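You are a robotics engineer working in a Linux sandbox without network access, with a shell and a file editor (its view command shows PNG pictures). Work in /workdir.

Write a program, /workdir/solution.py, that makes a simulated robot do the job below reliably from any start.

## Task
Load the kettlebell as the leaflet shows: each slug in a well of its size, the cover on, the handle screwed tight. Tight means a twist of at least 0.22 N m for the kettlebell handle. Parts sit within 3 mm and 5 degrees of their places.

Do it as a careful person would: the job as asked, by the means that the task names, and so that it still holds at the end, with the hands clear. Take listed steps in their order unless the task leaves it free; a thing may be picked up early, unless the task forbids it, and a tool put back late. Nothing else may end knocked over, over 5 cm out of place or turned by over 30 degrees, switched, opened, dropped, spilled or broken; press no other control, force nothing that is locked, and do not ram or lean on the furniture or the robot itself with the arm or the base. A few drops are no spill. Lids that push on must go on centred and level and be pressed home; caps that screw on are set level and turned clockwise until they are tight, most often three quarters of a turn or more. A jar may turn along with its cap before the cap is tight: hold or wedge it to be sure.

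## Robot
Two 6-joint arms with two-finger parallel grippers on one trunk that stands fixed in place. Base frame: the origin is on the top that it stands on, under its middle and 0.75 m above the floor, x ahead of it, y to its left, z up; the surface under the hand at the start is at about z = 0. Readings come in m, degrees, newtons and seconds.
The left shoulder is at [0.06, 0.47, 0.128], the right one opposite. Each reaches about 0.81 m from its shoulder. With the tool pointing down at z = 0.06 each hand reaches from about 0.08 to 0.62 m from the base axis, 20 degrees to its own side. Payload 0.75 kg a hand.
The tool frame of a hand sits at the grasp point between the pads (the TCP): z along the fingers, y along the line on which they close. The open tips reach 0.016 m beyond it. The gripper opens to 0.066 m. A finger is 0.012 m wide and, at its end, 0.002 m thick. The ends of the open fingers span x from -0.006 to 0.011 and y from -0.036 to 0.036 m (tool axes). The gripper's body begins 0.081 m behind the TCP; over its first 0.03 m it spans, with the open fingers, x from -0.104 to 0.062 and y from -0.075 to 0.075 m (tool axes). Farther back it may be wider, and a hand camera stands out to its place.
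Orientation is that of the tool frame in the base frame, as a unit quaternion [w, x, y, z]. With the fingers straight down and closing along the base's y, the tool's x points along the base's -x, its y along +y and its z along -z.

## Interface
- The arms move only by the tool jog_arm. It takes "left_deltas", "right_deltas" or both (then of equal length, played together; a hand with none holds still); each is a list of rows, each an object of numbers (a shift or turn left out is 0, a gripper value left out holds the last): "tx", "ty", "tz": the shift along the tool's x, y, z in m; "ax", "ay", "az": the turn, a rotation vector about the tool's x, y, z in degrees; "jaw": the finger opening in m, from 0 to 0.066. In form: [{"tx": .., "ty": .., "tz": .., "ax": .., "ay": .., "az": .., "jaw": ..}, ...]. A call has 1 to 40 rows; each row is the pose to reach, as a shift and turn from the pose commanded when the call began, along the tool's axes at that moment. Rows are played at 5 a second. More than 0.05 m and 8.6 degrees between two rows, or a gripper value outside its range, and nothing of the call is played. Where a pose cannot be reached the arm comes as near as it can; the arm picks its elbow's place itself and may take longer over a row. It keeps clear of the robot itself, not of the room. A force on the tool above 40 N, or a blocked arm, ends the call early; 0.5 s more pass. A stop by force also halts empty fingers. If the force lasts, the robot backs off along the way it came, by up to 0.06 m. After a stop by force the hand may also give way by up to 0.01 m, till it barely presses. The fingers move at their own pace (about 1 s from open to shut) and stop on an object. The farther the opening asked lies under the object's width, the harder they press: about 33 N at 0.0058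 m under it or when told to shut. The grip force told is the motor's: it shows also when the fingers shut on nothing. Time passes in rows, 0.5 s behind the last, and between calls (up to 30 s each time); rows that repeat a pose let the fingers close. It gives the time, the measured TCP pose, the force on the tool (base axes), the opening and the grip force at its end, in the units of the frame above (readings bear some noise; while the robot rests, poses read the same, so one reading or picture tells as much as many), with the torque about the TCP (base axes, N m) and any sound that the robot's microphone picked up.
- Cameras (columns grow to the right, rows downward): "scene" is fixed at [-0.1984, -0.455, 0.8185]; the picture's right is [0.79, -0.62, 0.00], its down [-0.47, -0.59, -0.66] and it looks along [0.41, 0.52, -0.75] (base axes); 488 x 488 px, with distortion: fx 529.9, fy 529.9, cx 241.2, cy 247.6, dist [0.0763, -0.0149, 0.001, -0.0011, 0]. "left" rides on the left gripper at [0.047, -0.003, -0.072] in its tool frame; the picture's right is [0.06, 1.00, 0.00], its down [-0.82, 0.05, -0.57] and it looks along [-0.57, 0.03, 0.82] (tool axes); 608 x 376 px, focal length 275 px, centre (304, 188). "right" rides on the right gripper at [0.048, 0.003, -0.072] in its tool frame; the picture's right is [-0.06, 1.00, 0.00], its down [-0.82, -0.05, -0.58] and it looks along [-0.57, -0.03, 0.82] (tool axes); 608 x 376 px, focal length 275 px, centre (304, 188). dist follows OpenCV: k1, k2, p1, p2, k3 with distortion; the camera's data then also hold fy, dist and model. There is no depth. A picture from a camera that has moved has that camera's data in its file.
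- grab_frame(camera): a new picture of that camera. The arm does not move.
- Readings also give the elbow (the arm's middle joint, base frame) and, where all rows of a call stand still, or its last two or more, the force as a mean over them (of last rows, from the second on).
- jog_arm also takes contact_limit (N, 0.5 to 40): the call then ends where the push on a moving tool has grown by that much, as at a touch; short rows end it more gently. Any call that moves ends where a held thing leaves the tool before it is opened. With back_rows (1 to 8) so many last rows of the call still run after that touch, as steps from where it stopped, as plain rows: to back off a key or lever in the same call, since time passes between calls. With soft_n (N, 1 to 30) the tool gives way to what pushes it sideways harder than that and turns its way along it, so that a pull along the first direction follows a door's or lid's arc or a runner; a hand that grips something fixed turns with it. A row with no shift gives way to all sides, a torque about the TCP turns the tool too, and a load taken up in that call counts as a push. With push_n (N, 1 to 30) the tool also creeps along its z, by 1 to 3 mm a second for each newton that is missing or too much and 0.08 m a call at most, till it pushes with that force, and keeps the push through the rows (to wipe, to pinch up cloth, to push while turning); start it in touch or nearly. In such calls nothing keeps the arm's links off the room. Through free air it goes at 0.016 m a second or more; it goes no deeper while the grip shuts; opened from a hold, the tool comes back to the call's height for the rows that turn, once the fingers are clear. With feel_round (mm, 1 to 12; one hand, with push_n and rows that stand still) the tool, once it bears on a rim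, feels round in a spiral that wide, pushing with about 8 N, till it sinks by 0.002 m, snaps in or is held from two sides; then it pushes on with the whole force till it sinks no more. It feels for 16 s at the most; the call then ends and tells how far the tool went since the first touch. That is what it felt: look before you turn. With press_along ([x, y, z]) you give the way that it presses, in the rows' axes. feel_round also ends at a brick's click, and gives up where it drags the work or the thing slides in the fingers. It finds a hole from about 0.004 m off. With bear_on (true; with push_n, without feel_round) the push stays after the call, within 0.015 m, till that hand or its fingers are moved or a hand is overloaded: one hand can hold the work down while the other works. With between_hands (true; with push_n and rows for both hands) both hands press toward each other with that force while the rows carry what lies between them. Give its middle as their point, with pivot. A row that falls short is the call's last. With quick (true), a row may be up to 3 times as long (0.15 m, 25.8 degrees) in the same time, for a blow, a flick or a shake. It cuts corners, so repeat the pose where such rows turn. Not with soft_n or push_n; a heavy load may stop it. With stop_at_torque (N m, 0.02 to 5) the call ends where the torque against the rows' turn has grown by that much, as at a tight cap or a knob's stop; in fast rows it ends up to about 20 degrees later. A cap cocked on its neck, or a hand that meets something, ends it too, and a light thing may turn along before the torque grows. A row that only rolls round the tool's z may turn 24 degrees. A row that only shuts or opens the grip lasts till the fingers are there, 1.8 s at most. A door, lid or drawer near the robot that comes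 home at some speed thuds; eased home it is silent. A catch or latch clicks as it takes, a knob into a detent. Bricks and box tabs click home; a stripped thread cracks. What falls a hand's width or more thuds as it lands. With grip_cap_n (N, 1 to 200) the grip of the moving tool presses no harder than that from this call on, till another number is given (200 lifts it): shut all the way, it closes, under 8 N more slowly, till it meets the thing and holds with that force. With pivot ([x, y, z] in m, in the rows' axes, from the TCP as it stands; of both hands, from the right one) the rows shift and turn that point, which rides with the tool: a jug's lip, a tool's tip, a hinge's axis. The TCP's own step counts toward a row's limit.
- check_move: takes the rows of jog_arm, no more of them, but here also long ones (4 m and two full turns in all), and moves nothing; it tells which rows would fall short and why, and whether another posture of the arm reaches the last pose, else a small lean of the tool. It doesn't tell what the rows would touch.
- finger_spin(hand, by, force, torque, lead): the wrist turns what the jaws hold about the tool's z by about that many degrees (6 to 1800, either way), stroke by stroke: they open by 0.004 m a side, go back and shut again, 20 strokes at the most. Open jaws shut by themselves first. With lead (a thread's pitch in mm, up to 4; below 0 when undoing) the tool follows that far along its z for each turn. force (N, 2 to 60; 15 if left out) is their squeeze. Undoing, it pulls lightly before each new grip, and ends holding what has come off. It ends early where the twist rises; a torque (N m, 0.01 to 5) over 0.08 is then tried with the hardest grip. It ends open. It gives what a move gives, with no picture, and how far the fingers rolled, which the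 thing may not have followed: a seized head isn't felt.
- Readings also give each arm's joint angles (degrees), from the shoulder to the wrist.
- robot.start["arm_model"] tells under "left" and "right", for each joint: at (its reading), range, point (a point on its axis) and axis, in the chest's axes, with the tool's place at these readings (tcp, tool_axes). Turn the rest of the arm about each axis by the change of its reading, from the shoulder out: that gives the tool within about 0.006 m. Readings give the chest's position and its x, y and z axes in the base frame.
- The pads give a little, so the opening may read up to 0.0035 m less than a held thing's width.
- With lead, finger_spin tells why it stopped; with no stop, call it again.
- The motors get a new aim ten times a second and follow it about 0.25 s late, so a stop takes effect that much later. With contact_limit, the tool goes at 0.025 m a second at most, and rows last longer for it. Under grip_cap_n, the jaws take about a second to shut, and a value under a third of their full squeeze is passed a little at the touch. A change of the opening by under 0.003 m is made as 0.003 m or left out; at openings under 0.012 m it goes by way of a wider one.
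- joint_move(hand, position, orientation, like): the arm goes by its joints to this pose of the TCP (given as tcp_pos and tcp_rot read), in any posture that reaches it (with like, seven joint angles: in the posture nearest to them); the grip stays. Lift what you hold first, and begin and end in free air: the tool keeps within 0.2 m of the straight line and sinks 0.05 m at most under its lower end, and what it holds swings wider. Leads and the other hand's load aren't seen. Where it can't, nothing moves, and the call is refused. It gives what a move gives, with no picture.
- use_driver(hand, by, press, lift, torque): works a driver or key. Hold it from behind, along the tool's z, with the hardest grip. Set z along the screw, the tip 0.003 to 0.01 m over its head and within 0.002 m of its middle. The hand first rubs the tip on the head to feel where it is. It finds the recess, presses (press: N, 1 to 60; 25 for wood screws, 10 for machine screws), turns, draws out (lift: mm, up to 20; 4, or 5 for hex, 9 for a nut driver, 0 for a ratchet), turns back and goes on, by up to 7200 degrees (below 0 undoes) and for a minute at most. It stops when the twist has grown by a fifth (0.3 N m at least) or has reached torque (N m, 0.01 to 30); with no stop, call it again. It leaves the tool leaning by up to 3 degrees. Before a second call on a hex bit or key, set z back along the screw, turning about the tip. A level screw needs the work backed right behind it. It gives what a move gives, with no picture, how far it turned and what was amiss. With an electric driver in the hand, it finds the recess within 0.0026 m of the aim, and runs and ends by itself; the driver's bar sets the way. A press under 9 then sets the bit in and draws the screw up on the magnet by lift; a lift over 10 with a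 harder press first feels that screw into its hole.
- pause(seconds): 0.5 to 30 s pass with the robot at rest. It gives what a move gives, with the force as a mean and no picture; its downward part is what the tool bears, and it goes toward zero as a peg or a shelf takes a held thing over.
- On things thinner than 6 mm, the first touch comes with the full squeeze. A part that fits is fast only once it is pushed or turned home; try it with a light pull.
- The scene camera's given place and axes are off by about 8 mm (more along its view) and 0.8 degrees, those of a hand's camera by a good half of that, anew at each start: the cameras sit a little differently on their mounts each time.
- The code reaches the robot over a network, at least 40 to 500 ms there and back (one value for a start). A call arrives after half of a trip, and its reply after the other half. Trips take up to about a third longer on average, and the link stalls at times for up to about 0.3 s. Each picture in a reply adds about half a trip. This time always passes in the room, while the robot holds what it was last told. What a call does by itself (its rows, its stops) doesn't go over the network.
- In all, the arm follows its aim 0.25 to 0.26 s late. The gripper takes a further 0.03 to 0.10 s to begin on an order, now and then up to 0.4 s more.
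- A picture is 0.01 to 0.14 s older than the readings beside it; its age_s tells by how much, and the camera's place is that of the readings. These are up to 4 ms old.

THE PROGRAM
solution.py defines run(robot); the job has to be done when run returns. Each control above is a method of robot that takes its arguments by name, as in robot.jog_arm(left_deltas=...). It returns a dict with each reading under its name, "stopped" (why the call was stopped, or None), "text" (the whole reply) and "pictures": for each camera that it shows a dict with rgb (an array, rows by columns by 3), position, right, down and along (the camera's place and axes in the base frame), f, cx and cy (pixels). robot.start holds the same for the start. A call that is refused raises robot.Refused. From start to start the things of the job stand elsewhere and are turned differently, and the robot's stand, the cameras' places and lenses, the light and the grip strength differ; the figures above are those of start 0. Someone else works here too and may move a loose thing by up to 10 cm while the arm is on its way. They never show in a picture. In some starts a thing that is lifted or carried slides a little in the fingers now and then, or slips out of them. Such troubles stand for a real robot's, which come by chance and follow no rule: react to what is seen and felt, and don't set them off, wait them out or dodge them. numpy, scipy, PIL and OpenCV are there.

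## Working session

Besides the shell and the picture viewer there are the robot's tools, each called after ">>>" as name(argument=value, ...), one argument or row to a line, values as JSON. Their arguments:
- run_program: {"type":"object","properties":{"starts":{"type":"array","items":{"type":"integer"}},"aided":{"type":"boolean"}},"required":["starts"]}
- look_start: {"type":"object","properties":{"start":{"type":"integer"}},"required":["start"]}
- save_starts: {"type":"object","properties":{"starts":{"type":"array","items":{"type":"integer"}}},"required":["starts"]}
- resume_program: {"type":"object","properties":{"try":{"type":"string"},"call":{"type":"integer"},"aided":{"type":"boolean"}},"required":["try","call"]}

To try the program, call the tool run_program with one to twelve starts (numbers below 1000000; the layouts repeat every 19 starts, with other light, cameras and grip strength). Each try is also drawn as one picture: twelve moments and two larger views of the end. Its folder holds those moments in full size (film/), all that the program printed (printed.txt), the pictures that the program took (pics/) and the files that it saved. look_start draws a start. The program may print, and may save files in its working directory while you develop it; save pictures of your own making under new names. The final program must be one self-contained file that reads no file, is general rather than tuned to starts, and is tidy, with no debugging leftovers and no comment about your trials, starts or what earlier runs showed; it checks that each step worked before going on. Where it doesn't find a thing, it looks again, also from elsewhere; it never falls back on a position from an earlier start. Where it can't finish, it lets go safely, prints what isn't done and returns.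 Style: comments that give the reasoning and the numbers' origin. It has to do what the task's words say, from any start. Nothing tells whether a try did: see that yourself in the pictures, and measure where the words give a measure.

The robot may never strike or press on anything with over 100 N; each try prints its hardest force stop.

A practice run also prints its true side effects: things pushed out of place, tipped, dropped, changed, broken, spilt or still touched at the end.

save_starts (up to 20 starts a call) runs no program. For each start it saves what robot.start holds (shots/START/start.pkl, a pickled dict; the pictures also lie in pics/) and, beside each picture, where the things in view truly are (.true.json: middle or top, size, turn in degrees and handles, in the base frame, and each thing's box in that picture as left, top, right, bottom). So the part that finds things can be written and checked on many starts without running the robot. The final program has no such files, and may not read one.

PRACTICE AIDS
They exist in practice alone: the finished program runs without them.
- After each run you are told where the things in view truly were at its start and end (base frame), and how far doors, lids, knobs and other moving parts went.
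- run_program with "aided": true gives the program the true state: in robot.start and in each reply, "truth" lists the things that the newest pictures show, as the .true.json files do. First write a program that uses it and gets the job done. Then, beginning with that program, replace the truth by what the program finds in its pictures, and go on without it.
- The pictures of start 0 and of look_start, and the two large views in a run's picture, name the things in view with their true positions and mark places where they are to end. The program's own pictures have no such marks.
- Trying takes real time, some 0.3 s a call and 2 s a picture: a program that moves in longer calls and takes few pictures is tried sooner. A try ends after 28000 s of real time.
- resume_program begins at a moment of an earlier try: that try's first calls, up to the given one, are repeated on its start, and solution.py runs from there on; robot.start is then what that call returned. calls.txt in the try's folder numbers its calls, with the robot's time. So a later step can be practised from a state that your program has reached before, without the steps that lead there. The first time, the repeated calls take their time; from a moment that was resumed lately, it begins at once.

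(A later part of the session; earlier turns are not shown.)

```bash
cd /workdir && cat src/50_search.py src/55_parts.py
```

```text
# ---------------------------------------------------------------- finding things

# Things are looked for in front of the trunk, as far as the hands reach.
AREA = np.array([[-0.02, -0.46], [0.62, 0.46]])


def plan_view(view, height, cell):
    """The picture redrawn on the level plane at this height: colours, validity, places."""
    xs, ys = (np.arange(low, high, cell) for low, high in AREA.T)
    places = np.stack(np.broadcast_arrays(xs[:, None], ys, height), -1)
    pixels, _ = view.project(places)
    return view.sample(pixels), view.shows(pixels), places


def tealness(rgb):
    return (rgb[..., 1] + rgb[..., 2]) / 2 - rgb[..., 0]


def correlate(image, kernel):
    return cv2.filter2D(image.astype(np.float32), -1, kernel.astype(np.float32), borderType=cv2.BORDER_CONSTANT)


def kernel_places(radius, cell):
    steps = np.arange(-int(radius / cell), int(radius / cell) + 1) * cell
    return np.stack(np.broadcast_arrays(steps[:, None], steps, 0.0), -1)


def spot_body(view):
    """Score and pose of the best teal disc with five holes; its turn is known to a fifth."""
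    cell = 2 * MM
    rgb, valid, places = plan_view(view, Body.HEIGHT, cell)
    teal = np.clip(tealness(rgb), 0, None) * valid
    teal = np.minimum(teal / max(np.percentile(teal, 99.7), 30), 1)
    spots = kernel_places(Body.LIP, cell)
    best = (0, None)
    for yaw in np.arange(0, 72, 6) * DEG:
        to_well = norm(spots[..., None, :] - level(0 * Z, yaw) @ Body.WELLS).min(-1)
        holes, face = to_well < 10 * MM, (to_well > 16 * MM) & (norm(spots) < Body.LIP)
        # Hidden parts count against it, so that half a shape can't pass for the whole.
        score = correlate(teal, face / face.sum()) - correlate(np.where(valid, teal, 0.5), holes / holes.sum())
        if score.max() > best[0]:
            best = (score.max(), level(places.reshape(-1, 3)[score.argmax()], yaw))
    return best


def sort_wells(body, views):
    """Turn the body by fifths until its large and small wells lie as in the pictures."""
    def merit(pose):
        body.pose = pose
        found = [Edges(body, view, (), 1.5) for view in views]
        return sum(e.strength[e.matched()].sum() for e in found)

    body.pose = max([body.pose.stepped(np.r_[k * 72 * DEG * Z, 0, 0, 0]) for k in range(5)], key=merit)


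def spot_board(views):
    """The pose at which the board's outline best parts grey from wood."""
    cell = 4 * MM
    total, count = 0, 0
    for view in views:
        rgb, valid, places = plan_view(view, BOARD_TOP / 2, cell)
        warmth = (rgb[..., 0] - rgb[..., 2]) / (rgb[..., 0] + rgb[..., 2] + 20)
        valid &= (tealness(rgb) < 25) & (rgb.max(-1) > 70)
        total, count = total + np.clip(warmth, -0.1, 0.35) * valid, count + valid
    seen = count > 0
    warmth = total / np.maximum(count, 1)
    warmth = (warmth - warmth[seen].mean()) * seen
    spots = kernel_places(0.32, cell)
    best = (-np.inf, None)
    for yaw in np.arange(-30, 31, 2) * DEG:
        beyond = (np.abs(level(0 * Z, yaw).local(spots)[..., :2]) - Board.HALF).max(-1)
        score = correlate(warmth, np.sign(beyond) * (np.abs(beyond) < 0.02) - 0.2 * (beyond < 0))
        if score.max() > best[0]:
            best = (score.max(), level(places.reshape(-1, 3)[score.argmax()] + BOARD_TOP / 2 * Z, yaw))
    return best[1]


def find_mount(arm, views):
    """Set the camera's true mount from where the fingers appear in it."""
    shown = []
    for opening in {round(view.opening, 2) for view in views}:
        group = [view for view in views if round(view.opening, 2) == opening]
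        # The fingers are the one dark thing that stays put from picture to picture.
        steady = copy.copy(group[0])
        steady.rgb = np.minimum(np.percentile([v.rgb for v in group], 70, axis=0), 150).astype(np.float32)
        steady.camera, steady.hidden = arm.given_mount, np.zeros_like(steady.hidden)
        shown.append(steady)
    fingers = Fingers(Pose())
    found = fit({fingers: slack(1, 8)}, shown, (40, 25, 15, 8, 4, 2, 2))
    arm.mount = fingers.pose.inverse() @ arm.given_mount
    for view in views:
        view.place()
        view.mask_fingers()
    return agreement(found)[0]


def calibrate(views):
    """Fit the arms' models to the body's wells and the board's edges; returns those two."""
    sightings = sorted(((*spot_body(view), view) for view in views), key=lambda s: -s[0])
    if sightings[0][0] < 0.35:
        raise Trouble("the kettlebell's body was not seen")
    body = Body(sightings[0][1])
    anchors = []
    for score, pose, view in sightings:
        # Uncalibrated, a hand's camera misplaces things by a few centimetres.
        if score < 0.35 or norm(pose.p - body.pose.p) > 0.08:
            continue
        fifths = np.round(pose.step_to(body.pose)[2] / (72 * DEG))
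        seen = Body(pose.stepped(np.r_[fifths * 72 * DEG * Z, 0, 0, 0]))
        view.wobble = view.tool.step_to(body.pose @ seen.pose.inverse() @ view.tool)
        view.place()
        anchors.append(view)
    fit({}, anchors, (5,), fixed=[body], wobble=slack(4, 20))
    sort_wells(body, anchors)
    flat = slack([0, 0, 10], [30, 30, 0])
    fit({}, anchors, (4, 2), fixed=[body], wobble=slack(4, 20))
    fit({body: flat}, anchors, (3, 2, 2), wobble=slack(0.15, 0.4), calibrate=True)
    for view in views:
        view.place()
    board = Board(spot_board(anchors))
    fit({board: flat}, views, (10, 6), solids=[body])
    found = fit({body: flat, board: flat}, views, (8, 5, 3, 2, 2), wobble=slack(0.1, 0.3), calibrate=True)
    return body, board, found


# ---------------------------------------------------------------- finding the loose parts

UNSEEN, DARK, TEAL, GREY, WOOD, BRASS, RED = COLOURS = range(7)


def board_colour(board, views):
    """The board is neutral grey, so its colour tells a camera's cast and brightness."""
    x, y = combinations(*np.linspace(-0.9 * Board.HALF, 0.9 * Board.HALF, 20).T)
    pixels = [view.project(board.pose @ np.c_[x, y, 0 * x])[0] for view in views]
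    return np.median(np.vstack([v.rgb[v.cells(p[v.shows(p)])] for v, p in zip(views, pixels)]), axis=0)


def colour_map(view):
    """Each pixel's class. Warmth is about -0.5 on teal, 0 on grey, 0.27 on wood, 0.8 on brass."""
    red, green, blue = np.moveaxis(view.rgb / view.arm.grey, -1, 0)
    warmth = (red - blue) / (red + blue + 0.1)
    # Closing bridges the pale streak of a highlight.
    brass = cv2.morphologyEx(np.uint8(warmth > 0.44), cv2.MORPH_CLOSE, np.ones((7, 7))) > 0
    reddish = (warmth > 0.2) & (green - blue < 0.25 * (red - blue))
    return np.select([view.hidden, warmth < -0.2, reddish, brass & (red > 0.25), red < 0.5, warmth < 0.16],
                     [UNSEEN, TEAL, RED, BRASS, DARK, GREY], WOOD)


def edge_maps(view, count=8):
    """For each direction, where an edge that faces that way lies within two pixels."""
    dx, dy = (cv2.Sobel(view.rgb, -1, *order, scale=1 / 8) for order in ((1, 0), (0, 1)))
    slopes = np.array([norm(dx * np.cos(angle) + dy * np.sin(angle)) for angle in circle(count) / 2], np.float32)
    strong = np.clip(slopes / Edges.FAINTEST - 1, 0, 2) / 2 * (slopes > 0.93 * slopes.max(0))
    return np.array([cv2.dilate(layer, np.ones((5, 5), np.uint8)) for layer in strong])


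class Finder:
    """Proposes poses from the colours that many views show at each place, and tests them on the edges."""

    CELL = 4 * MM
    ENOUGH = 0.42  # share of an outline that must lie on edges

    def __init__(self, views, board, solids):
        self.views, self.board, self.solids = views, board, list(solids)
        self.low = np.r_[AREA[0], 0]
        axes = (np.arange(low, high, self.CELL) for low, high in zip(self.low, np.r_[AREA[1], 0.13]))
        self.places = np.stack(np.meshgrid(*axes, indexing="ij"), -1)
        votes = np.zeros((self.places[..., 0].size, len(COLOURS)), np.float32)
        self.colours = [colour_map(view) for view in views]
        for view, colours in zip(views, self.colours):
            pixels, depth = view.project(self.places.reshape(-1, 3))
            shown = np.flatnonzero(view.shows(pixels))
            votes[shown, colours[view.cells(pixels[shown])]] += self.weight(depth[shown])
        self.votes = votes.reshape(self.places.shape[:3] + (-1,))
        self.edges = [edge_maps(view) for view in views]

    @staticmethod
    def weight(depth):
        return np.minimum(0.3 / depth, 1) ** 2

    def share(self, colour, hiding=()):
        """For each cell, the colour's share of the views in which nothing hides the cell."""
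        return self.votes[..., colour] / (np.delete(self.votes, hiding, -1).sum(-1) + 0.2)

    def lookup(self, volume, poses, points):
        """The volume's mean at these points of a thing, for each of its poses."""
        cells = (poses[:, None] @ points - self.low) / self.CELL
        return map_coordinates(volume, np.moveaxis(cells, -1, 0), order=1, mode="nearest").mean(-1)

    def open_places(self, mask, stride=1):
        places = self.places[::stride, ::stride, ::stride][mask[::stride, ::stride, ::stride]]
        return places[self.gap(places) > 4 * MM]

    def gap(self, points):
        return np.min([solid.distance(points, exact=0.02) for solid in self.solids], axis=0)

    def tested(self, thing, poses, score, count, apart):
        """Fitted copies of the thing, each with its merit, from the best poses that differ."""
        results, scores = [], score(poses)
        marks = poses[:, None] @ scaled([-0.4, 0.4], thing.reach * Z)
        nudges = np.random.default_rng(0).normal(size=(200, 6)) * np.linspace(0, 1, 200)[:, None] ** 0.5
        for _ in range(count):
            if not len(scores) or scores.max() < 0.25:
                break
            trial = copy.copy(thing)
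            trial.pose = poses[scores.argmax()]
            scores = np.where(norm(marks - marks[scores.argmax()]).max(-1) < apart, 0, scores)
            # The grid is coarse; climbing the score first gets the edge fit near enough.
            for size in (1, 0.7, 0.5, 0.3):
                steps = size * nudges * thing.play(6, 3)
                trial.pose = trial.pose.stepped(steps[np.argsort(-score(trial.pose.stepped(steps)))[:8]].mean(0))
            views = nearest_views(self.views, trial.pose.p, 8)
            share, points = agreement(fit({trial: trial.play(8, 4)}, views, trial.spans, solids=self.solids))
            results.append((share * points / (points + 10), trial))
        return results

    def take(self, results, wanted):
        """The best results that don't overlap anything; from now on they count as solids."""
        taken = []
        for merit, thing in sorted(results, key=lambda result: -result[0]):
            overlap = (thing.balls[:, 3] - self.gap(thing.pose @ thing.balls[:, :3])).max()
            if len(taken) < wanted and merit > self.ENOUGH and overlap < 6 * MM:
                thing.merit = merit  # dev
                taken.append(thing)
                self.solids.append(thing)
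        return taken

    def leaflet(self):
        """It stands beyond the board, where the wood ends."""
        x, y, yaw = combinations(np.arange(0.13, 0.3, 0.004), np.arange(-0.12, 0.121, 0.01), np.arange(-16, 17, 2) * DEG)
        poses = self.board.pose @ level(np.c_[x, y, 0 * x - BOARD_TOP], yaw)

        def border(inset):
            foot = scaled(np.linspace(-0.19, 0.19, 20), Y) + inset * (unit(Leaflet.TOP) if inset > 0 else X)
            rising = scaled(np.linspace(0.03, 0.3, 6), Leaflet.TOP)
            return np.vstack([foot] + [rising + side * (Leaflet.HALF_WIDTH - inset) * Y for side in (1, -1)])

        wood = self.share(WOOD)
        scores = self.lookup(wood, poses, border(-7 * MM)) - self.lookup(wood, poses, border(7 * MM))
        leaflet = Leaflet(poses[scores.argmax()])
        fit({leaflet: slack([0, 0, 2], [4, 8, 0])}, self.views, (5, 3), solids=self.solids)
        self.solids.append(leaflet)
        return leaflet

    def cloth(self):
        """Whatever red thing lies about, as balls to keep off."""
        places = self.open_places(self.share(RED) > 0.75, 4)
        return [Balls(places, np.full(len(places), 2 * self.CELL))] if len(places) else []

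    def cover(self):
        teal = self.share(TEAL, [DARK])
        middles = self.open_places(minimum_filter(teal, (11, 11, 1)) > 0.6, 2)
        leans = turn(np.vstack([0 * Z, 10 * DEG * heading(circle(8))]))
        place, lean = combinations(np.flatnonzero(middles[:, 2] < 0.05), range(len(leans)))
        poses = Pose(leans[lean], middles[place]).backed(18 * MM)
        rings = [np.vstack([r * MM * heading(circle(12)) + z * MM * Z for r, z in sizes])
                 for sizes in (((58, 4), (54, 24)), ((70, 6), (58, 38)))]

        def score(poses):
            return self.lookup(teal, poses, rings[0]) - self.lookup(teal, poses, rings[1])

        return self.take(self.tested(Cover(), poses, score, 3, 6 * MM), 1)

    def handle(self):
        dark = self.share(DARK, [TEAL])
        hubs = self.open_places(minimum_filter(dark, 3) > 0.6, 2)
        place, yaw, tilt = combinations(np.flatnonzero(hubs[:, 2] < 0.05), circle(36), np.array([0, 74, 82, 90, 98, 106]) * DEG)
        poses = (level(hubs[place], yaw) @ Pose(turn(scaled(tilt, X)))).backed(Handle.HUB_TOP / 2)
        hole = np.array([[x, 0, z] for x in (-0.03, 0, 0.03) for z in (0.055, 0.075)])
        cored = gaussian_filter(dark, 1.5)  # greatest along the tube's middle

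        def score(poses):
            return self.lookup(cored, poses, Handle.LOOP) - 0.5 * self.lookup(dark, poses, hole)

        return self.take(self.tested(Handle(), poses, score, 6, 15 * MM), 1)

    def slugs(self, metal, wanted):
        """They may stand, lie, or lean on something."""
        slug, results = Slug(metal), []
        if metal == "brass":
            colour = self.share(BRASS, [DARK, TEAL])
        else:  # on the table, steel mirrors the wood
            colour = self.share(GREY, [DARK, TEAL]) + 0.5 * self.share(WOOD, [DARK, TEAL])
        inside = np.vstack([0.7 * slug.radius * heading(circle(4)) + z * Z for z in (-0.03, 0, 0.03)])

        def score(poses):
            return self.edge_scores(slug, poses) * self.lookup(colour, poses, inside)

        for tilt, count in ((0, wanted + 3), (90, wanted + 3), (78, 2), (63, 2), (48, 2), (33, 2)):
            results += self.tested(slug, self.resting(slug, tilt * DEG, colour), score, count, 12 * MM)
        return self.take(results, wanted)

    def resting(self, slug, tilt, colour):
        """Poses of this tilt, on the board or the table, at which the colour is right."""
        height = slug.HALF * np.cos(tilt) + slug.radius * np.sin(tilt)
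        places = self.places[:, :, 0].reshape(-1, 3) + height * Z
        places = np.vstack([places, places + BOARD_TOP * Z])
        places = places[self.lookup(colour, Pose(p=places), scaled([0, slug.HALF * np.cos(tilt)], Z)) > 0.56]
        places = places[self.gap(places) > slug.radius - 4 * MM]
        place, yaw = combinations(np.arange(len(places)), circle(30)[:1 if tilt == 0 else 15 if tilt > 85 * DEG else 30])
        poses = level(places[place], yaw) @ Pose(turn(tilt * Y))
        # It rests on its middle when lying or standing, else on its lower end.
        foot = poses.p - poses.axis * slug.HALF * (tilt < 85 * DEG)
        poses = poses[np.abs(poses.p[:, 2] - height - self.board.ground(foot)) < 1 * MM]
        return poses[self.lookup(colour, poses, scaled([-0.028, -0.014, 0.014, 0.028], Z)) > 0.56]

    def edge_scores(self, slug, poses):
        """For many poses at once, how much of a slug's silhouette has an edge of the right direction."""
        total, weights = np.zeros(len(poses)), np.full(len(poses), 0.5)
        for view, colours, edges in zip(self.views, self.colours, self.edges):
            pixels, depth = view.project(poses.p)
            shown = np.flatnonzero(view.shows(pixels) & (colours[view.cells(pixels)] > TEAL))
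            middle, axis = poses.p[shown], poses.axis[shown]
            sight = unit(middle - view.camera.p)
            side = unit(np.cross(axis, sight))
            ahead = np.cross(side, axis) * np.sign((axis * sight).sum(1))[:, None]
            cap = np.cross(side, sight)
            marks = [(along * axis + way * slug.radius * side, side) for along in (-0.024, 0, 0.024) for way in (1, -1)]
            marks += 2 * [(way * (slug.HALF * axis - slug.radius * ahead), cap) for way in (1, -1)]
            for offset, normal in marks:
                across = normal @ view.camera.R[:, :2]
                layer = np.round(np.arctan2(across[:, 1], across[:, 0]) / np.pi * len(edges)).astype(int) % len(edges)
                hit = edges[(layer, *view.cells(view.project(middle + offset)[0]))]
                total[shown] += self.weight(depth[shown]) * hit / len(marks)
            weights[shown] += self.weight(depth[shown])
        return total / weights


def nearest_views(views, point, count):
    shown = [view for view in views if view.shows(view.project(point)[0])]
    return sorted(shown, key=lambda view: norm(view.camera.p - point))[:count]
```

```bash
cd /workdir && cat src/60_arm.py src/70_bench.py dev/x3.py
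```

```text
# ---------------------------------------------------------------- moving an arm

class Arm:
    """One arm: its readings, the room that it takes, and its moves.

    `q` are the angles as read. Plans are made for the true tool pose, in the
    angles of a faultless arm (`angles`), and turned into readings when played.
    """

    WIDE = 66 * MM
    PARKED = np.array([5, -10, 85, 0, 100, 0]) * DEG  # ahead of its own shoulder, beside the work
    ROW = np.array([6.0 * DEG, 25 * MM])  # a row's turn and shift; the rest of the limit is for `lead`
    FRICTION = np.array([0.1, 0.65, 0.4, 0.2, 0.2, 0.2]) * DEG  # about how far a moving joint trails
    MARGIN = 25 * MM  # kept from everything in long moves, where the soft arm strays by 15 mm
    # Balls (x, y, z, radius) that cover the +y finger, y counted from its pad, and the
    # rest of the hand: rail, camera, the bracket opposite it, and the wrist.
    FINGER = np.array([[0, 1, 13, 3], [5, 1, 13, 3], [-2, 3, 4, 5], [6, 3, 4, 5], [-4, 7, -8, 7],
                       [7, 7, -8, 7], [-7, 11, -22, 10], [8, 11, -22, 10], [-11, 20, -45, 18],
                       [11, 20, -45, 18]]) * MM
    HAND = np.array([[x, y, -77, 26] for x in (-18, 18) for y in (-45, -15, 15, 45)]
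                    + [[50, 0, -80, 23], [-83, 0, -118, 38], [-45, 0, -130, 34],
                       [0, 0, -120, 45], [0, 0, -160, 48], [0, 0, -200, 55]]) * MM

    def __init__(self, robot, side):
        self.robot, self.side = robot, side
        self.links = Linkage(robot.start["arm_model"][side], np.array(robot.start["chest position"]))
        self.note(robot.start)
        self.given_mount = self.mount = self.read.inverse() @ camera_pose(robot.start["pictures"][side])
        self.lead = np.zeros(6)  # how far the command is ahead of each joint
        self.load = self.grip = None  # what it holds, and that thing's pose in the tool frame

    def note(self, reply):
        def reading(name):
            return np.array(reply[f"{self.side}_{name}"], float)

        self.reply = reply
        self.read = Pose(Rotation.from_quat(np.roll(reading("tcp_rot"), -1)).as_matrix(), reading("tcp_pos"))
        self.q = self.links.angles(self.read)
        self.opening = float(reading("opening"))
        self.force, self.torque = reading("ft_force"), reading("wrist_torque")

    @property
    def tool(self):
        return self.links.true_pose(self.q)

    @property
    def angles(self):
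        return self.links.angles(self.tool)

    def picture(self):
        view = View(self, self.robot.grab_frame(camera=self.side)["pictures"][self.side], self.opening)
        view.mask_fingers()
        return view

    # ---- room

    def balls(self, angles, opening, load=None, grip=None):
        """Middles (..., n, 3) and radii (n) of the balls that cover hand, forearm and load."""
        finger = self.FINGER + [0, opening / 2, 0, 0]
        riding = np.vstack([finger, finger * [1, -1, 1, 1], self.HAND])
        if load:
            riding = np.vstack([riding, np.c_[grip @ load.balls[:, :3], load.balls[:, 3]]])
        R, elbow, wrist, tcp = self.links.frames(angles)
        middles = [riding[:, :3] @ np.swapaxes(R, -1, -2) + tcp[..., None, :], np.linspace(wrist, elbow, 6, axis=-2)]
        return np.concatenate(middles, -2), np.r_[riding[:, 3], np.full(6, 55 * MM)]

    def as_obstacle(self):
        return Balls(*self.balls(self.angles, self.opening, self.load, self.grip))

    def gaps(self, angles, obstacles, opening, load=None, grip=None, bulk=0.0):
        """The gap to each obstacle (last axis) at these angles; `bulk` pads all but the fingers."""
        middles, radii = self.balls(angles, opening, load, grip)
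        radii[2 * len(self.FINGER):] += bulk
        return np.stack([(thing.distance(middles, exact=0.09) - radii).min(-1) for thing in obstacles], -1)

    def route(self, goal, obstacles):
        """Angles along a free way to the goal's: the direct one, bowed up and inward as needed."""
        links, start = self.links, self.angles
        time = np.linspace(0, 1, 61)
        share = (1 - np.cos(np.pi * np.clip(1.2 * time - 0.1, 0, 1))) / 2
        bow = np.sin(np.pi / 2 * np.minimum(1, 4 * np.minimum(time, 1 - time)))[:, None]
        direct = start + scaled(share, goal - start)
        poses = links.forward(direct)
        # A load is kept from swinging out, since its weight would turn it between the pads.
        up = Pose(poses.R) @ (scaled(1 - share, poses.R[0, 2]) + scaled(share, poses.R[-1, 2]))
        steady = Pose(swing(up, Z) @ poses.R, poses.p)
        rise, pull = (a[:, None, None] for a in combinations([0, 0.03, 0.06, 0.1, 0.15], [0, 0.04, 0.1, 0.2]))
        bows = bow * (rise * Z + pull * unit((links.shoulder - poses.p) * [1, 1, 0]))
        # Ways on which the wrist's joints just run across never meet its singular pose.
        plain = links.angles(poses.shifted(bows))
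        plain[..., 3:] = direct[:, 3:]
        ways = np.clip(np.concatenate([links.angles(steady.shifted(bows)), plain]),
                       np.minimum.reduce([links.LOW, start, goal]), np.maximum.reduce([links.HIGH, start, goal]))
        gaps = self.gaps(ways, [*obstacles, Level(LOOSE_TOP - self.MARGIN)], self.opening, self.load, self.grip)
        # Near its ends a way may be as tight as they are.
        tcp = links.forward(ways).p
        wanted = np.minimum(self.MARGIN, np.minimum(*(gaps[:, [end]] + 0.3 * norm(tcp - tcp[:, [end]])[..., None]
                                                      for end in (0, -1))))
        steps = np.abs(np.diff(ways, axis=1))
        cost = steps.sum((1, 2)) + 200 * np.maximum(wanted - gaps, 0).max(1).sum(-1)
        cost[len(plain):] += 2 if self.load else 0
        blocked = (gaps < np.minimum(wanted - 3 * MM, 8 * MM))[..., :-1].any((1, 2))
        cost[blocked | (steps.max((1, 2)) > 20 * DEG)] = np.inf
        if np.isinf(cost.min()):
            raise Trouble(f"the {self.side} arm has no free way")
        return ways[cost.argmin()]

    # ---- moves

    def play(self, readings, jaw=None, **options):
        """Drive through these readings, a row each; returns why the robot stopped early, or None."""
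        for first in range(0, len(readings), 40):
            origin, last, commands = self.links.forward(self.q + self.lead), self.q, []
            if first:
                origin, last = self.command, readings[first - 1]
            for q in readings[first:first + 40]:
                # A joint that reverses first has to be led through its friction, else the
                # joints set off at different times and the tool swerves.
                self.lead = np.clip(self.lead + 2 * (q - last), -self.FRICTION, self.FRICTION)
                commands.append(q + self.lead)
                last = q
            poses = self.links.forward(np.array(commands))
            steps = origin.step_to(poses) / [DEG, DEG, DEG, 1, 1, 1]
            rows = [dict(zip(("ax", "ay", "az", "tx", "ty", "tz"), step)) for step in steps.tolist()]
            if jaw is not None:
                rows[0]["jaw"] = float(min(jaw, self.WIDE))
            self.note(self.robot.jog_arm(**{f"{self.side}_deltas": rows}, **options))
            self.command = poses[-1]
            if self.reply["stopped"]:
                self.lead = np.zeros(6)
                break
            self.lead = np.clip(commands[-1] - self.q, -self.FRICTION, self.FRICTION)
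        if self.load:
            self.load.pose = self.tool @ self.grip
        return self.reply["stopped"]

    def follow(self, poses, pace=1.0, **options):
        """Take the tool along a dense line of true poses that begins where it is."""
        steps = poses[:-1].step_to(poses[1:])
        length = np.r_[0, np.cumsum((norm(steps.reshape(-1, 2, 3)) / self.ROW).max(-1) / pace + 1e-6)]
        marks = np.linspace(0, length[-1], int(length[-1]) + 2)[1:]
        readings = self.links.angles_for(poses)
        return self.play(np.column_stack([np.interp(marks, length, joint) for joint in readings.T]), **options)

    def line(self, goal, pace=1.0, **options):
        return self.follow(self.tool.stepped(np.linspace(0, self.tool.step_to(goal), 12)), pace, **options)

    def stay(self, rows=1, **options):
        return self.play(np.tile(self.q, (rows, 1)), **options)

    def travel(self, goal, obstacles):
        stop = self.follow(self.links.forward(self.route(goal, obstacles)), 0.7 if self.load else 1.0)
        if stop:
            raise Trouble(f"the {self.side} arm was stopped on its way: {stop}")

    def open(self, opening=WIDE):
        if abs(self.opening - opening) > 3 * MM:
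            self.stay(jaw=opening)

    def settle(self, goal, across, upright, tries=4):
        """Correct what the soft joints left, until the TCP is this near to the goal."""
        for _ in range(tries):
            miss = goal.p - self.tool.p
            if norm(miss[:2]) < across and abs(miss[2]) < upright:
                return True
            self.line(goal)
        return False

    def holding_at(self, place):
        """The tool pose that brings the load upright to this place by the least turn."""
        pose = self.load.pose
        return Pose(swing(pose.axis, Z) @ pose.R, place) @ self.grip.inverse()


# ---------------------------------------------------------------- looking, picking and putting

Transfer = collections.namedtuple("Transfer", "arm alike grip opening goal yaw")


class Bench:
    """Both arms and what is known to be on the table."""

    # Joint angles from which a hand's camera covers its half and the middle. They keep
    # 45 mm off anything that may stand there, and vary the wrist enough to calibrate it.
    SURVEY = np.array([[15, -20, 105, 0, 90, -90], [45, 0, 85, 0, 105, -150], [85, 25, 55, -35, 90, -95],
                       [25, -5, 100, 15, 90, -75], [15, -35, 120, 40, 110, 0], [55, -30, 130, 40, 55, 25],
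                       [75, -5, 100, 15, 50, 85], [45, 15, 70, 30, 75, 150]]) * DEG
    BACK = 65 * MM  # an empty hand comes and goes this far along its fingers
    LIFT = 50 * MM

    def __init__(self, robot):
        self.arms = [Arm(robot, side) for side in ("left", "right")]
        # Until the table has been seen, keep out of wherever parts or the leaflet could be.
        self.fixtures = [Level(0.14), Trunk(Pose()), Leaflet(Pose(p=0.36 * X), half_width=0.5)]
        self.body = self.board = None
        self.loose = []
        self.fitted = {}  # part -> its pose on the body

    def solids(self, *without):
        things = [*self.fixtures, *self.loose, *self.fitted] + ([self.body] if self.body else [])
        return [thing for thing in things if thing not in without]

    def other(self, arm):
        return self.arms[arm is self.arms[0]]

    def travel(self, arm, angles):
        arm.travel(angles, self.solids(arm.load) + [self.other(arm).as_obstacle()])

    def park(self, *arms):
        for arm in sorted(arms or self.arms, key=lambda arm: arm.q[0]):
            if np.abs(arm.angles - Arm.PARKED).max() > 5 * DEG:
                self.travel(arm, Arm.PARKED)

    # ---- looking

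    def survey(self, wanted):
        """Look over the whole table; find the body and the wanted parts (name -> count)."""
        views = []
        for arm in self.arms:
            self.park(self.other(arm))
            arm.open()
            for angles in self.SURVEY:
                self.travel(arm, angles)
                views.append(arm.picture())
        if self.body is None:
            for arm in self.arms:
                find_mount(arm, [view for view in views if view.arm is arm])
            self.body, self.board, _ = calibrate(views)
            for arm in self.arms:
                arm.grey = board_colour(self.board, [view for view in views if view.arm is arm])
        fixtures = [Level(0), Trunk(Pose()), self.board]
        finder = Finder(views, self.board, [*fixtures, self.body, *self.fitted])
        self.fixtures = [*fixtures, finder.leaflet(), *finder.cloth()]
        self.loose = ((finder.cover() if wanted["cover"] else []) + (finder.handle() if wanted["handle"] else [])
                      + finder.slugs("brass", wanted["brass slug"]) + finder.slugs("steel", wanted["steel slug"]))
        log("survey", [(t.name[:3], t.pose.p, round(t.pose.tilt / DEG), t.merit) for t in self.loose])  # dev

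    def viewpoint(self, arm, points, obstacles, elevation, avoid=None):
        """Angles from which the arm's camera sees the points, at about this elevation."""
        middle = points.mean(0)
        azimuth, pitch, distance, roll = combinations(circle(24), elevation + np.array([0, 10, 20, 35]) * DEG,
                                                      [0.19, 0.23, 0.28], circle(12))
        sight = -(np.cos(pitch)[:, None] * heading(azimuth) + scaled(np.sin(pitch), Z))
        # The fingers leave the upper half of the picture free.
        gaze = arm.mount.R @ unit(np.array([0, -0.25, 1]))
        eyes = middle - distance[:, None] * sight
        poses = Pose(frame(sight, Z + 0.01 * X) @ turn(scaled(roll, Z)) @ frame(gaze, X).T, eyes) @ Pose(p=-arm.mount.p)
        angles = arm.links.angles(poses)
        cost = 3 * (pitch - elevation) + 6 * distance + 0.1 * np.abs(angles - arm.angles).sum(1)
        if avoid is not None:
            cost += 2 * (heading(azimuth) @ unit((avoid - middle) * [1, 1, 0])) ** 2
        usable = np.flatnonzero(arm.links.room(angles) > 3 * DEG)
        usable = usable[arm.gaps(angles[usable], obstacles, Arm.WIDE).min(-1) > Arm.MARGIN + 5 * MM]
        usable = usable[np.argsort(cost[usable])[:60]]
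        if not len(usable):
            raise Trouble(f"the {arm.side} camera can't get a view")
        cost = cost[usable] + [4 * (1 - in_sight(eyes[i], points, obstacles).mean()) for i in usable]
        return angles[usable[cost.argmin()]]

    def refit(self, thing, views, turns, shifts, spans=(6, 4, 3, 2)):
        """Fit one thing to new pictures; returns whether it is there."""
        solids = self.solids(thing)
        share, points = agreement(fit({thing: thing.play(turns, shifts)}, views, spans, solids=solids))
        log("refit", thing.name, share, points, thing.pose.p / MM, thing.pose.tilt / DEG)  # dev
        show(views, [thing], solids)  # dev
        return share > 0.4 and points > 8

    def follow_body(self, views):
        """Fit the body, with all that is on it, to new pictures."""
        whole = Assembly(self.body, self.fitted)
        solids = self.solids(self.body, *self.fitted)
        found = fit({whole: slack([0, 0, 2], [2, 2, 0])}, views, (6, 4, 2, 2), solids=solids, wobble=slack(0.15, 0.6))
        share, points = agreement(found)
        log("body", share, points, self.body.pose.step_to(whole.pose) / U, [v.wobble / U for v in views])  # dev
        if share < 0.4 and points > 8:
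            raise Trouble("the body is not where it was")
        self.body.pose = whole.pose
        for part, place in self.fitted.items():
            part.pose = whole.pose @ place

    # ---- planning

    def plan(self, part, grips, costs, goals, goal_costs, hover):
        """The cheapest hand, grip, goal and turn about the upright for taking the part to a goal."""
        obstacles = self.solids(part)
        yaws = circle(24)
        best = (np.inf, None)
        for arm, alike in itertools.product(self.arms, part.alike()):
            openings = np.minimum(part.width + np.array([30, 18, 9]) * MM, Arm.WIDE)
            picks = part.pose @ alike @ grips
            by_opening = [self.awkwardness(arm, picks, self.LIFT, opening, obstacles) + 0.3 * k ** 2
                          for k, opening in enumerate(openings)]
            pick_costs = costs + np.min(by_opening, axis=0)
            for g in np.argsort(pick_costs)[:40]:
                if pick_costs[g] + goal_costs.min() >= best[0]:
                    break
                puts = goals[:, None] @ level(0 * Z, yaws) @ grips[g]
                way = np.abs(arm.links.angles(puts) - arm.links.angles(picks[g])).sum(-1)
                total = (pick_costs[g] + goal_costs[:, None] + 0.1 * way
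                         + self.awkwardness(arm, puts, hover, part.width + 12 * MM, obstacles))
                if total.min() < best[0]:
                    goal, yaw = np.unravel_index(total.argmin(), total.shape)
                    opening = openings[np.argmin(by_opening, axis=0)[g]]
                    best = (total.min(), Transfer(arm, alike, grips[g], opening, goal, yaws[yaw]))
        if best[1]: log("plan", part.name, best[0], best[1].arm.side, "lean", 180 - best[1].grip.tilt / DEG, best[1][3:], best[1].arm.links.angles(part.pose @ best[1].alike @ best[1].grip) / DEG)  # dev
        return best[1]

    def awkwardness(self, arm, tools, rise, opening, obstacles):
        """A cost for each tool pose, from how near it, its approach and its lift come to limits and things."""
        stations = [tools, tools.backed(0.02), tools.backed(self.BACK), tools.shifted(rise / 2 * Z), tools.shifted(rise * Z)]
        angles = np.stack([arm.links.angles(station) for station in stations], -2)
        room = arm.links.room(angles).min(-1)
        usable = (room > 0) & (np.ptp(angles, axis=-2).max(-1) < 60 * DEG)
        cost = np.full(room.shape, np.inf)
        if usable.any():
            gaps = arm.gaps(angles[usable], obstacles, opening, bulk=6 * MM).min(-2)
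            tight = (np.maximum(1 - gaps / (8 * MM), 0) ** 2).sum(-1)
            cost[usable] = np.where(gaps.min(-1) > 0, 1.5 * tight + np.maximum(1 - room[usable] / (15 * DEG), 0) ** 2, np.inf)
        return cost

    # ---- picking and putting

    def pick(self, part, transfer):
        arm = transfer.arm
        part.pose = part.pose @ transfer.alike
        self.travel(arm, arm.links.angles((part.pose @ transfer.grip).backed(self.BACK)))
        arm.open()
        # It may have been moved while the arm was on its way.
        if not self.refit(part, [arm.picture()], 1, 1):
            raise Trouble(f"the {part.name} is not where it was")
        target = part.pose @ transfer.grip
        arm.open(transfer.opening)
        for back in (35 * MM, 18 * MM, 6 * MM, 0):
            arm.line(target.backed(back), 0.3)
        arm.settle(target, 1.5 * MM, 1.5 * MM)
        log("at grasp", target.step_to(arm.tool) / U, arm.force)  # dev
        arm.stay(jaw=0)
        log("shut", arm.opening / MM, arm.reply[arm.side + "_gripper_force"], target.step_to(arm.tool) / U)  # dev
        if abs(arm.opening - part.width) > 6 * MM:
            raise Trouble(f"the fingers missed the {part.name}")
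        arm.load, arm.grip = part, arm.tool.inverse() @ part.pose
        arm.line(target.shifted(self.LIFT * Z), 0.25)
        log("lifted", arm.opening / MM, arm.force, arm.reply["stopped"])  # dev
        self.measure(arm)

    def measure(self, arm, *more_views):
        """See how the load really lies in the hand; returns the pictures."""
        if arm.opening < arm.load.width - 8 * MM:
            raise Trouble(f"the {arm.load.name} slipped out of the fingers")
        views = [arm.picture(), *more_views]
        if not self.refit(arm.load, views, 4, 3, (14, 10, 6, 4, 3, 2)):
            raise Trouble(f"the {arm.load.name} has shifted in the fingers")
        log("  grip change", (arm.tool.inverse() @ arm.load.pose).p / MM - arm.grip.p / MM, turn_vector(swing(arm.grip.axis, arm.load.pose.axis @ arm.tool.R)) / DEG)  # dev
        arm.grip = arm.tool.inverse() @ arm.load.pose
        return views

    def release(self, arm, play):
        arm.stay(2, jaw=arm.load.width + play)
        arm.load = None
        arm.line(arm.tool.backed(self.BACK), 0.3)
from sol import *
def run(robot):
    B=Bench(Proxy(robot))
    B.survey({'cover':1,'handle':1,'brass slug':2,'steel slug':3})
    for metal in ('steel','steel','steel','brass','brass'):
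        slug=min([t for t in B.loose if t.name==metal+' slug'],key=lambda t:norm(t.pose.p-B.body.pose.p))
        wells=[i for i in range(5) if i not in B.body.filled and abs(Body.WELL_RADII[i]-slug.radius)<1.2*MM]
        seats=Pose(p=Body.WELLS[wells]+(slug.HALF-Body.DEPTH)*Z)
        tr=B.plan(slug,*slug.fitting_grips(),(B.body.pose@seats).shifted(10*MM*Z),np.zeros(len(wells)),Body.DEPTH+15*MM)
        arm=tr.arm; w=wells[tr.goal]
        B.park(B.other(arm))
        B.pick(slug,tr)
        over=lambda h:B.body.pose@(Body.WELLS[w]+(slug.HALF+h)*Z)
        B.travel(arm,arm.links.angles(Pose(B.body.pose.R@turn(tr.yaw*Z),over(25*MM))@tr.grip))
        arm.line(arm.holding_at(over(14*MM)),0.3)
        views=B.measure(arm); B.follow_body(views); B.refit(slug,views,2,2); arm.grip=arm.tool.inverse()@slug.pose
        show(views,[B.body,slug],B.solids())
        def foot(): return (slug.pose@(-slug.HALF*Z)-over(-slug.HALF))/MM
        for h in (8,4,4,4,4):
            arm.line(arm.holding_at(over(h*MM)),0.2); log(' foot',foot(),slug.pose.tilt/DEG,arm.force)
            if h<5 and norm(foot()[:2])<0.5: break
        arm.line(arm.holding_at(over(-10*MM)),0.1,contact_limit=5); log(' in',foot(),arm.force)
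        if foot()[2]>-4:
            arm.stay(5,push_n=5,feel_round=3); log(' felt',foot(),arm.force)
        for h in (-30,-48,-56):
            arm.line(arm.holding_at(over(h*MM)),0.2,contact_limit=6); log(' down',foot(),arm.force)
        B.release(arm,12*MM); arm.open()
        B.loose.remove(slug); B.body.filled[w]=slug; slug.pose=B.body.pose@seats[tr.goal]
        B.refit(slug,[arm.picture()],0.5,np.array([0.5,0.5,5])); B.fitted[slug]=B.body.pose.inverse()@slug.pose
        log('seated',(B.fitted[slug].p-seats[tr.goal].p)/MM); truth(metal,'body')
    B.park()
```

```bash
cd /workdir && cat runs/009_start17/log.txt | cut -c1-220 | head -130; ls runs/009_start17; cat shots/17/pics/*scene*.true.json | head -c 3000
```

```text
34 survey [[cov [0.16 -0.18 0.012] 0 0.88] [han [0.35 -0.19 0.012] 0 0.76] [bra [0.26 0.24 0.046] 0 0.79] [bra [0.41 -0.087 0.046] 1 0.75] [ste [0.33 0.16 0.046] 0 0.84] [ste [0.17 0.18 0.045] 0 0.79] [ste [0.38 -0.032 0
34 plan steel slug 0.28 right lean 10.00 [0.058 0 1.83] [50.7 38.6 61.1 9.36 77.1 -71.2]
36 refit steel slug 0.77 64 [378.1 -33.8 43.2] 1.36
45 at grasp [-0.20 0.25 -0.050 0.40 0.039 2.89] [5.90 6.30 -0.20]
46 shut 27.3 32.5 [-0.038 0.28 0.035 0.21 -0.14 2.59]
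47 lifted 27.3 [1.00 1.40 -6.50] None
48 refit steel slug 0.82 45 [377.2 -35.7 90.6] 1.54
48   grip change [0.60 0.12 -3.00] [-0.36 -1.89 0.060]
51 refit steel slug 0.89 45 [286.8 -15.6 136.0] 0.39
51   grip change [0.29 -0.43 0.088] [0.10 0.012 -0.014]
51 body 0.91 93 [0.000 0.000 0.002 1.54 0.22 -0.000] [[-0.12 -0.040 0.023 -0.26 -0.095 -1.07]]
51 refit steel slug 0.89 45 [286.8 -15.5 137.0] 0.27
52  foot [-2.25 -0.47 3.06] 0.20 [3.90 6.30 -1.80]
53  foot [-1.42 -0.57 3.06] 0.20 [0.80 1.30 -5.00]
54  foot [0.44 0.34 5.81] 0.18 [-1.90 -2.50 -6.90]
55  foot [0.95 0.14 5.91] 0.18 [1.20 3.20 -2.80]
56  foot [1.04 -0.19 4.32] 0.17 [2.70 4.80 -0.60]
57    >> stopped in row 6 (right hand): the force on the tool changed by as much as was asked
57  in [0.13 0.32 -2.99] [0.90 1.20 -3.00]
58    >> the right tool went since the first touch: [0.0043, 0.0027, -0.0034]
58  felt [4.61 3.09 -42.7] [4.00 -5.00 14.7]
59    >> stopped in row 3 (right hand): the force on the tool changed by as much as was asked
59  down [4.70 2.76 -42.7] [-0.70 2.10 0.70]
60    >> stopped in row 2 (right hand): the force on the tool changed by as much as was asked
60  down [4.17 2.47 -42.0] [-3.00 -6.30 -4.40]
61    >> stopped in row 2 (right hand): the force on the tool changed by as much as was asked
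61  down [3.97 2.41 -42.4] [-2.30 -3.40 -3.50]
65 refit steel slug 0.17 30 [288.1 -17.2 65.5] 0.18
65 seated [-0.18 0.19 0.96]
65    truth [[body [250.0 -14.0 75.0] -92.0 0] [steel [170.0 180.0 46.0] -120.0 0] [steel [324.0 156.0 46.0] -139.0 0] [steel [288.0 -16.0 70.0] -142.0 0]]
65 plan steel slug 0.35 left lean 10.00 [0.058 0 1.31] [51.0 10.1 107.2 -4.54 53.4 23.4]
68 refit steel slug 0.75 64 [326.4 160.1 45.9] 0.26
77 at grasp [-0.25 -0.011 0.14 -0.35 0.62 2.25] [3.30 -4.10 -1.50]
78 shut 26.8 32.9 [-0.22 0.100 0.14 -0.36 0.40 2.25]
79 lifted 26.8 [0.000 0.000 -6.50] None
80 refit steel slug 0.91 45 [325.1 161.6 91.3] 2.96
80   grip change [-1.24 0.68 0.76] [0.39 1.88 -0.060]
83 refit steel slug 0.87 46 [221.3 9.16 127.8] 0.71
83   grip change [0.24 -0.35 0.84] [0.23 0.10 -0.046]
83 body 0.51 78 [0.000 -0.000 1.27 -2.75 1.70 0.000] [[0.037 0.036 0.013 -0.051 -0.28 0.11]]
83 refit steel slug 0.87 46 [221.1 8.91 127.6] 0.73
84  foot [-0.34 -0.20 2.77] 0.26 [2.50 -8.90 -2.90]
85  foot [0.44 0.96 2.57] 0.098 [2.50 -8.70 -2.60]
86  foot [0.54 0.66 2.47] 0.099 [0.90 -3.20 -4.70]
87  foot [0.34 0.56 2.47] 0.098 [0.50 -2.60 -5.80]
88  foot [0.92 -0.32 3.37] 0.26 [0.60 -1.40 -6.10]
89    >> stopped in row 3 (left hand): the force on the tool changed by as much as was asked
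89  in [-0.39 -2.00 0.55] [0.30 -3.40 -1.70]
90    >> the left tool went since the first touch: [0.0028, -0.0029, -0.0175] | stopped in row 5 (left hand): it sank and bears again, or is held from two sides; the commanded pose is now the measured one
90  felt [4.64 -5.07 -21.8] [0.30 0.80 2.20]
91    >> stopped in row 1 (left hand): the force on the tool changed by as much as was asked
91  down [4.64 -5.07 -21.8] [0.40 -0.60 2.30]
92    >> stopped in row 1 (left hand): the force on the tool changed by as much as was asked
92  down [4.58 -5.10 -22.2] [-0.30 2.30 2.80]
93    >> stopped in row 2 (left hand): the force on the tool changed by as much as was asked
93  down [4.24 -4.59 -22.2] [-0.40 3.30 -5.70]
97 refit steel slug 0.88 32 [222.5 12.3 69.0] 0.79
97 seated [-1.39 0.56 4.49]
97    truth [[body [250.0 -14.0 75.0] -92.0 0] [steel [170.0 180.0 46.0] -120.0 0] [steel [219.0 10.0 70.0] -151.0 0] [steel [288.0 -16.0 70.0] -142.0 0]]
97 plan steel slug 0.47 left lean 10.00 [0.058 0 1.57] [63.3 -5.16 126.7 10.5 53.2 -62.7]
99 refit steel slug 0.83 64 [173.4 182.3 46.4] 0.052
104 at grasp [0.18 0.14 -0.39 -0.93 0.41 0.77] [0.000 0.20 2.70]
105 shut 27.3 32.9 [0.11 -0.44 -0.44 -1.42 -0.37 2.00]
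106 lifted 27.3 [-0.40 -0.60 -6.80] None
107 refit steel slug 0.96 47 [174.1 186.7 91.4] 0.64
107   grip change [0.36 -0.20 -1.68] [-0.35 -0.64 0.067]
110 refit steel slug 0.94 47 [219.4 -34.1 129.1] 0.16
110   grip change [-0.043 -0.27 1.43] [0.12 0.022 -0.021]
110 body 0.65 60 [0.000 0.000 1.65 -0.80 1.23 -0.000] [[-0.032 -0.071 0.015 -0.30 -0.061 -0.98]]
110 refit steel slug 0.94 47 [219.3 -34.3 130.0] 0.24
111  foot [-2.49 1.03 3.20] 0.82 [-2.00 5.90 -3.60]
112  foot [0.13 1.29 3.10] 0.61 [1.70 -2.90 -0.80]
113  foot [0.54 0.56 -0.31] 0.48 [1.80 -6.30 -1.60]
114  foot [0.22 0.88 -2.11] 0.49 [2.00 -4.90 -2.90]
115  foot [0.39 0.56 -2.01] 0.39 [4.10 -9.10 -0.60]
116  in [-0.29 1.38 -11.4] [2.80 -9.00 -2.40]
117  down [-0.21 0.44 -31.6] [3.10 -7.30 -1.70]
118  down [0.23 0.55 -45.2] [1.30 -3.40 -2.00]
119    >> stopped in row 3 (left hand): the force on the tool changed by as much as was asked
119  down [0.027 0.12 -46.2] [-1.10 3.50 -1.40]
123 refit steel slug 0.81 32 [222.5 -33.6 67.9] 0.43
123 seated [-0.28 0.34 3.42]
123    truth [[body [250.0 -14.0 75.0] -92.0 0] [steel [218.0 -36.0 70.0] -128.0 0] [steel [219.0 10.0 70.0] -151.0 0] [steel [288.0 -16.0 70.0] -142.0 0]]
123 plan brass slug 0.46 right lean 0.000 [0.053 0 2.09] [47.4 35.7 65.6 -0.38 78.4 152.5]
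126 refit brass slug 0.81 64 [411.0 -87.2 46.0] 0.32
135 at grasp [-0.016 -0.30 -0.35 0.16 -0.83 4.30] [-0.40 -0.40 -3.20]
136 shut 22.1 33.4 [0.39 -0.28 -0.33 0.22 -1.67 2.44]
137 lifted 22.1 [0.60 0.40 -5.40] None
138 refit brass slug 0.86 42 [410.6 -89.9 89.8] 0.48
138   grip change [-2.20 -1.63 0.60] [0.004 0.36 -0.002]
141 refit brass slug 0.90 41 [263.4 -48.2 144.9] 1.95
141   grip change [0.75 -0.053 -1.47] [-0.33 -2.13 0.018]
141 body 0.54 101 [0.000 0.000 -1.20 1.94 -0.23 -0.000] [[0.028 -0.077 -0.005 0.16 0.073 -0.26]]
141 refit brass slug 0.88 41 [263.4 -48.1 145.1] 1.96
142  foot [-1.81 -0.33 6.58] 0.39 [-0.60 1.80 0.40]
143  foot [-0.81 -0.88 1.40] 0.27 [1.10 1.10 -0.30]
144  foot [0.96 -0.58 2.14] 0.050 [-3.70 -5.00 -3.70]
145  foot [0.95 -0.36 4.24] 0.049 [-2.50 -4.30 -4.40]
146  foot [0.96 -0.46 4.24] 0.049 [0.40 -0.20 -2.40]
147  in [-0.096 -0.49 -8.92] [0.70 0.30 0.20]
148  down [0.053 -0.024 -30.4] [0.50 1.40 0.000]
149    >> stopped in row 4 (right hand): the force on the tool changed by as much as was asked
149  down [0.14 0.15 -46.1] [0.40 -0.10 -4.00]
150    >> stopped in row 2 (right hand): the force on the tool changed by as much as was asked
150  down [0.21 0.012 -46.1] [0.50 1.00 0.30]
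154 refit brass slug 0.72 32 [263.4 -49.5 69.9] 0.49
154 seated [-0.63 -0.15 5.36]
154    truth [[body [250.0 -14.0 75.0] -92.0 0] [brass [256.0 235.0 46.0] -81.0 0] [brass [260.0 -50.0 70.0] -144.0 0]]
154 plan brass slug 0.45 left lean 10.00 [0.053 0 1.31] [43.9 -5.19 126.5 10.8 54.5 -67.0]
157 refit brass slug 0.91 65 [259.0 237.3 45.8] 0.14
164 at grasp [0.077 -0.086 -0.30 -0.81 -0.50 1.66] [-0.30 -0.70 -1.50]
165 shut 22.1 32.9 [0.077 -0.086 -0.30 -0.78 -0.41 1.65]
166 lifted 22.1 [1.80 -0.70 -6.40] None
167 refit brass slug 0.89 44 [259.8 240.5 92.9] 0.88
167   grip change [-0.37 -0.069 -1.01] [-0.066 0.013 0.012]
170 refit brass slug 0.87 46 [263.7 19.1 132.6] 2.53
170   grip change [-1.19 -0.40 2.74] [0.055 2.51 -0.019]
170 body 0.59 99 [-0.000 0.000 -0.98 -0.71 0.24 0.000] [[-0.056 0.025 0.005 0.021 0.012 0.49]]
170 refit brass slug 0.91 46 [263.7 19.1 132.2] 2.61
171  foot [-0.70 0.36 -4.06] 1.16 [4.20 -7.60 -0.90]
172  foot [-0.26 0.58 2.15] 0.25 [4.20 -7.40 -1.30]
173  foot [-0.16 0.58 2.25] 0.25 [2.80 -5.40 -3.40]
174  foot [-0.41 -0.48 4.05] 0.24 [2.30 -2.80 -4.30]
175  foot [1.61 0.41 3.56] 0.36 [1.30 -1.00 -4.70]
176    >> stopped in row 2 (left hand): the force on the tool changed by as much as was asked
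176  in [1.40 0.97 -2.14] [2.70 -4.00 -0.10]
177    >> the left tool went since the first touch: [0.0004, -0.0011, -0.0058] | stopped in row 5 (left hand): it sank and bears again, or is held from two sides; the commanded pose is now the measured one
177  felt [-2.30 -5.45 -29.4] [0.40 -1.10 0.50]
178  down [-2.23 -3.25 -29.1] [-3.80 3.70 -2.80]
179  down [-1.20 -2.37 -47.1] [-2.50 -2.80 1.20]
calls.txt
d0036_st0.jpg
d0048_st0.jpg
d0051_bo0.jpg
d0051_st0.jpg
d0065_st0.jpg
d0068_st0.jpg
d0080_st0.jpg
d0083_bo0.jpg
d0083_st0.jpg
d0097_st0.jpg
d0099_st0.jpg
d0107_st0.jpg
d0110_bo0.jpg
d0110_st0.jpg
d0123_st0.jpg
d0126_br0.jpg
d0138_br0.jpg
d0141_bo0.jpg
d0141_br0.jpg
d0154_br0.jpg
d0157_br0.jpg
d0167_br0.jpg
d0170_bo0.jpg
d0170_br0.jpg
d0184_br0.jpg
film
film.png
log.txt
pics
printed.txt
solution.py
{"time_s": 0.0, "things": [{"name": "kettlebell body", "centre": [0.246, -0.015, 0.075], "size": [0.136, 0.136, 0.126], "yaw": -94.0, "tilt": 0, "foot_top_z": [0.012, 0.138], "box": [238, 231, 337, 333]}, {"name": "thick steel slug", "centre": [0.17, 0.18, 0.046], "size": [0.028, 0.028, 0.068], "yaw": -120.0, "tilt": 0, "foot_top_z": [0.012, 0.08], "box": [323, 359, 354, 423]}, {"name": "thin brass slug", "centre": [0.256, 0.235, 0.046], "size": [0.023, 0.023, 0.068], "yaw": -81.0, "tilt": 0, "foot_top_z": [0.012, 0.08], "box": [244, 385, 266, 448]}, {"name": "thick steel slug", "centre": [0.324, 0.156, 0.046], "size": [0.028, 0.028, 0.068], "yaw": -139.0, "tilt": 0, "foot_top_z": [0.012, 0.08], "box": [194, 333, 219, 394]}, {"name": "thick steel slug", "centre": [0.374, -0.035, 0.046], "size": [0.028, 0.028, 0.068], "yaw": -152.0, "tilt": 0, "foot_top_z": [0.012, 0.08], "box": [189, 252, 210, 302]}, {"name": "thin brass slug", "centre": [0.407, -0.089, 0.046], "size": [0.023, 0.023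, 0.068], "yaw": -172.0, "tilt": 0, "foot_top_z": [0.012, 0.08], "box": [177, 235, 193, 280]}, {"name": "kettlebell cover", "centre": [0.151, -0.182, 0.035], "size": [0.128, 0.128, 0.046], "yaw": 35.0, "tilt": 0, "foot_top_z": [0.012, 0.058], "box": [315, 227, 396, 281]}, {"name": "kettlebell handle", "centre": [0.345, -0.187, 0.074], "size": [0.161, 0.04, 0.124], "yaw": -94.0, "tilt": 0, "foot_top_z": [0.012, 0.136], "box": [219, 173, 253, 256]}, {"name": "kettlebell board", "centre": [0.286, -0.018, 0.011], "size": [0.52, 0.26, 0.022], "yaw": -94.0, "tilt": 0, "foot_top_z": [0.0, 0.022], "box": [99, 222, 357, 468]}, {"name": "kettlebell leaflet", "centre": [0.557, -0.003, 0.133], "size": [0.42, 0.193, 0.265], "yaw": -98.0, "tilt": 0, "foot_top_z": [0.0, 0.265], "box": [-10, 89, 181, 415]}, {"name": "red gym shorts", "centre": [0.5, 0.458, 0.032], "corners": [[0.399, 0.529, 0.036], [0.451, 0.333, 0.002], [0.617, 0.396, 0.008], [0.547, 0.577, 0.005]], "top_z": 0.113, "own_corners": [[0.458, 0.471, 0.001], [0.456, 0.347, 0.002], [0.561, 0.334, 0.006], [0.598, 0.46, 0.002]], "lies_open": 0.18, "neck": [0.521, 0.381, 0.001], "box": [-11, 475, 53, 500]}]}
```

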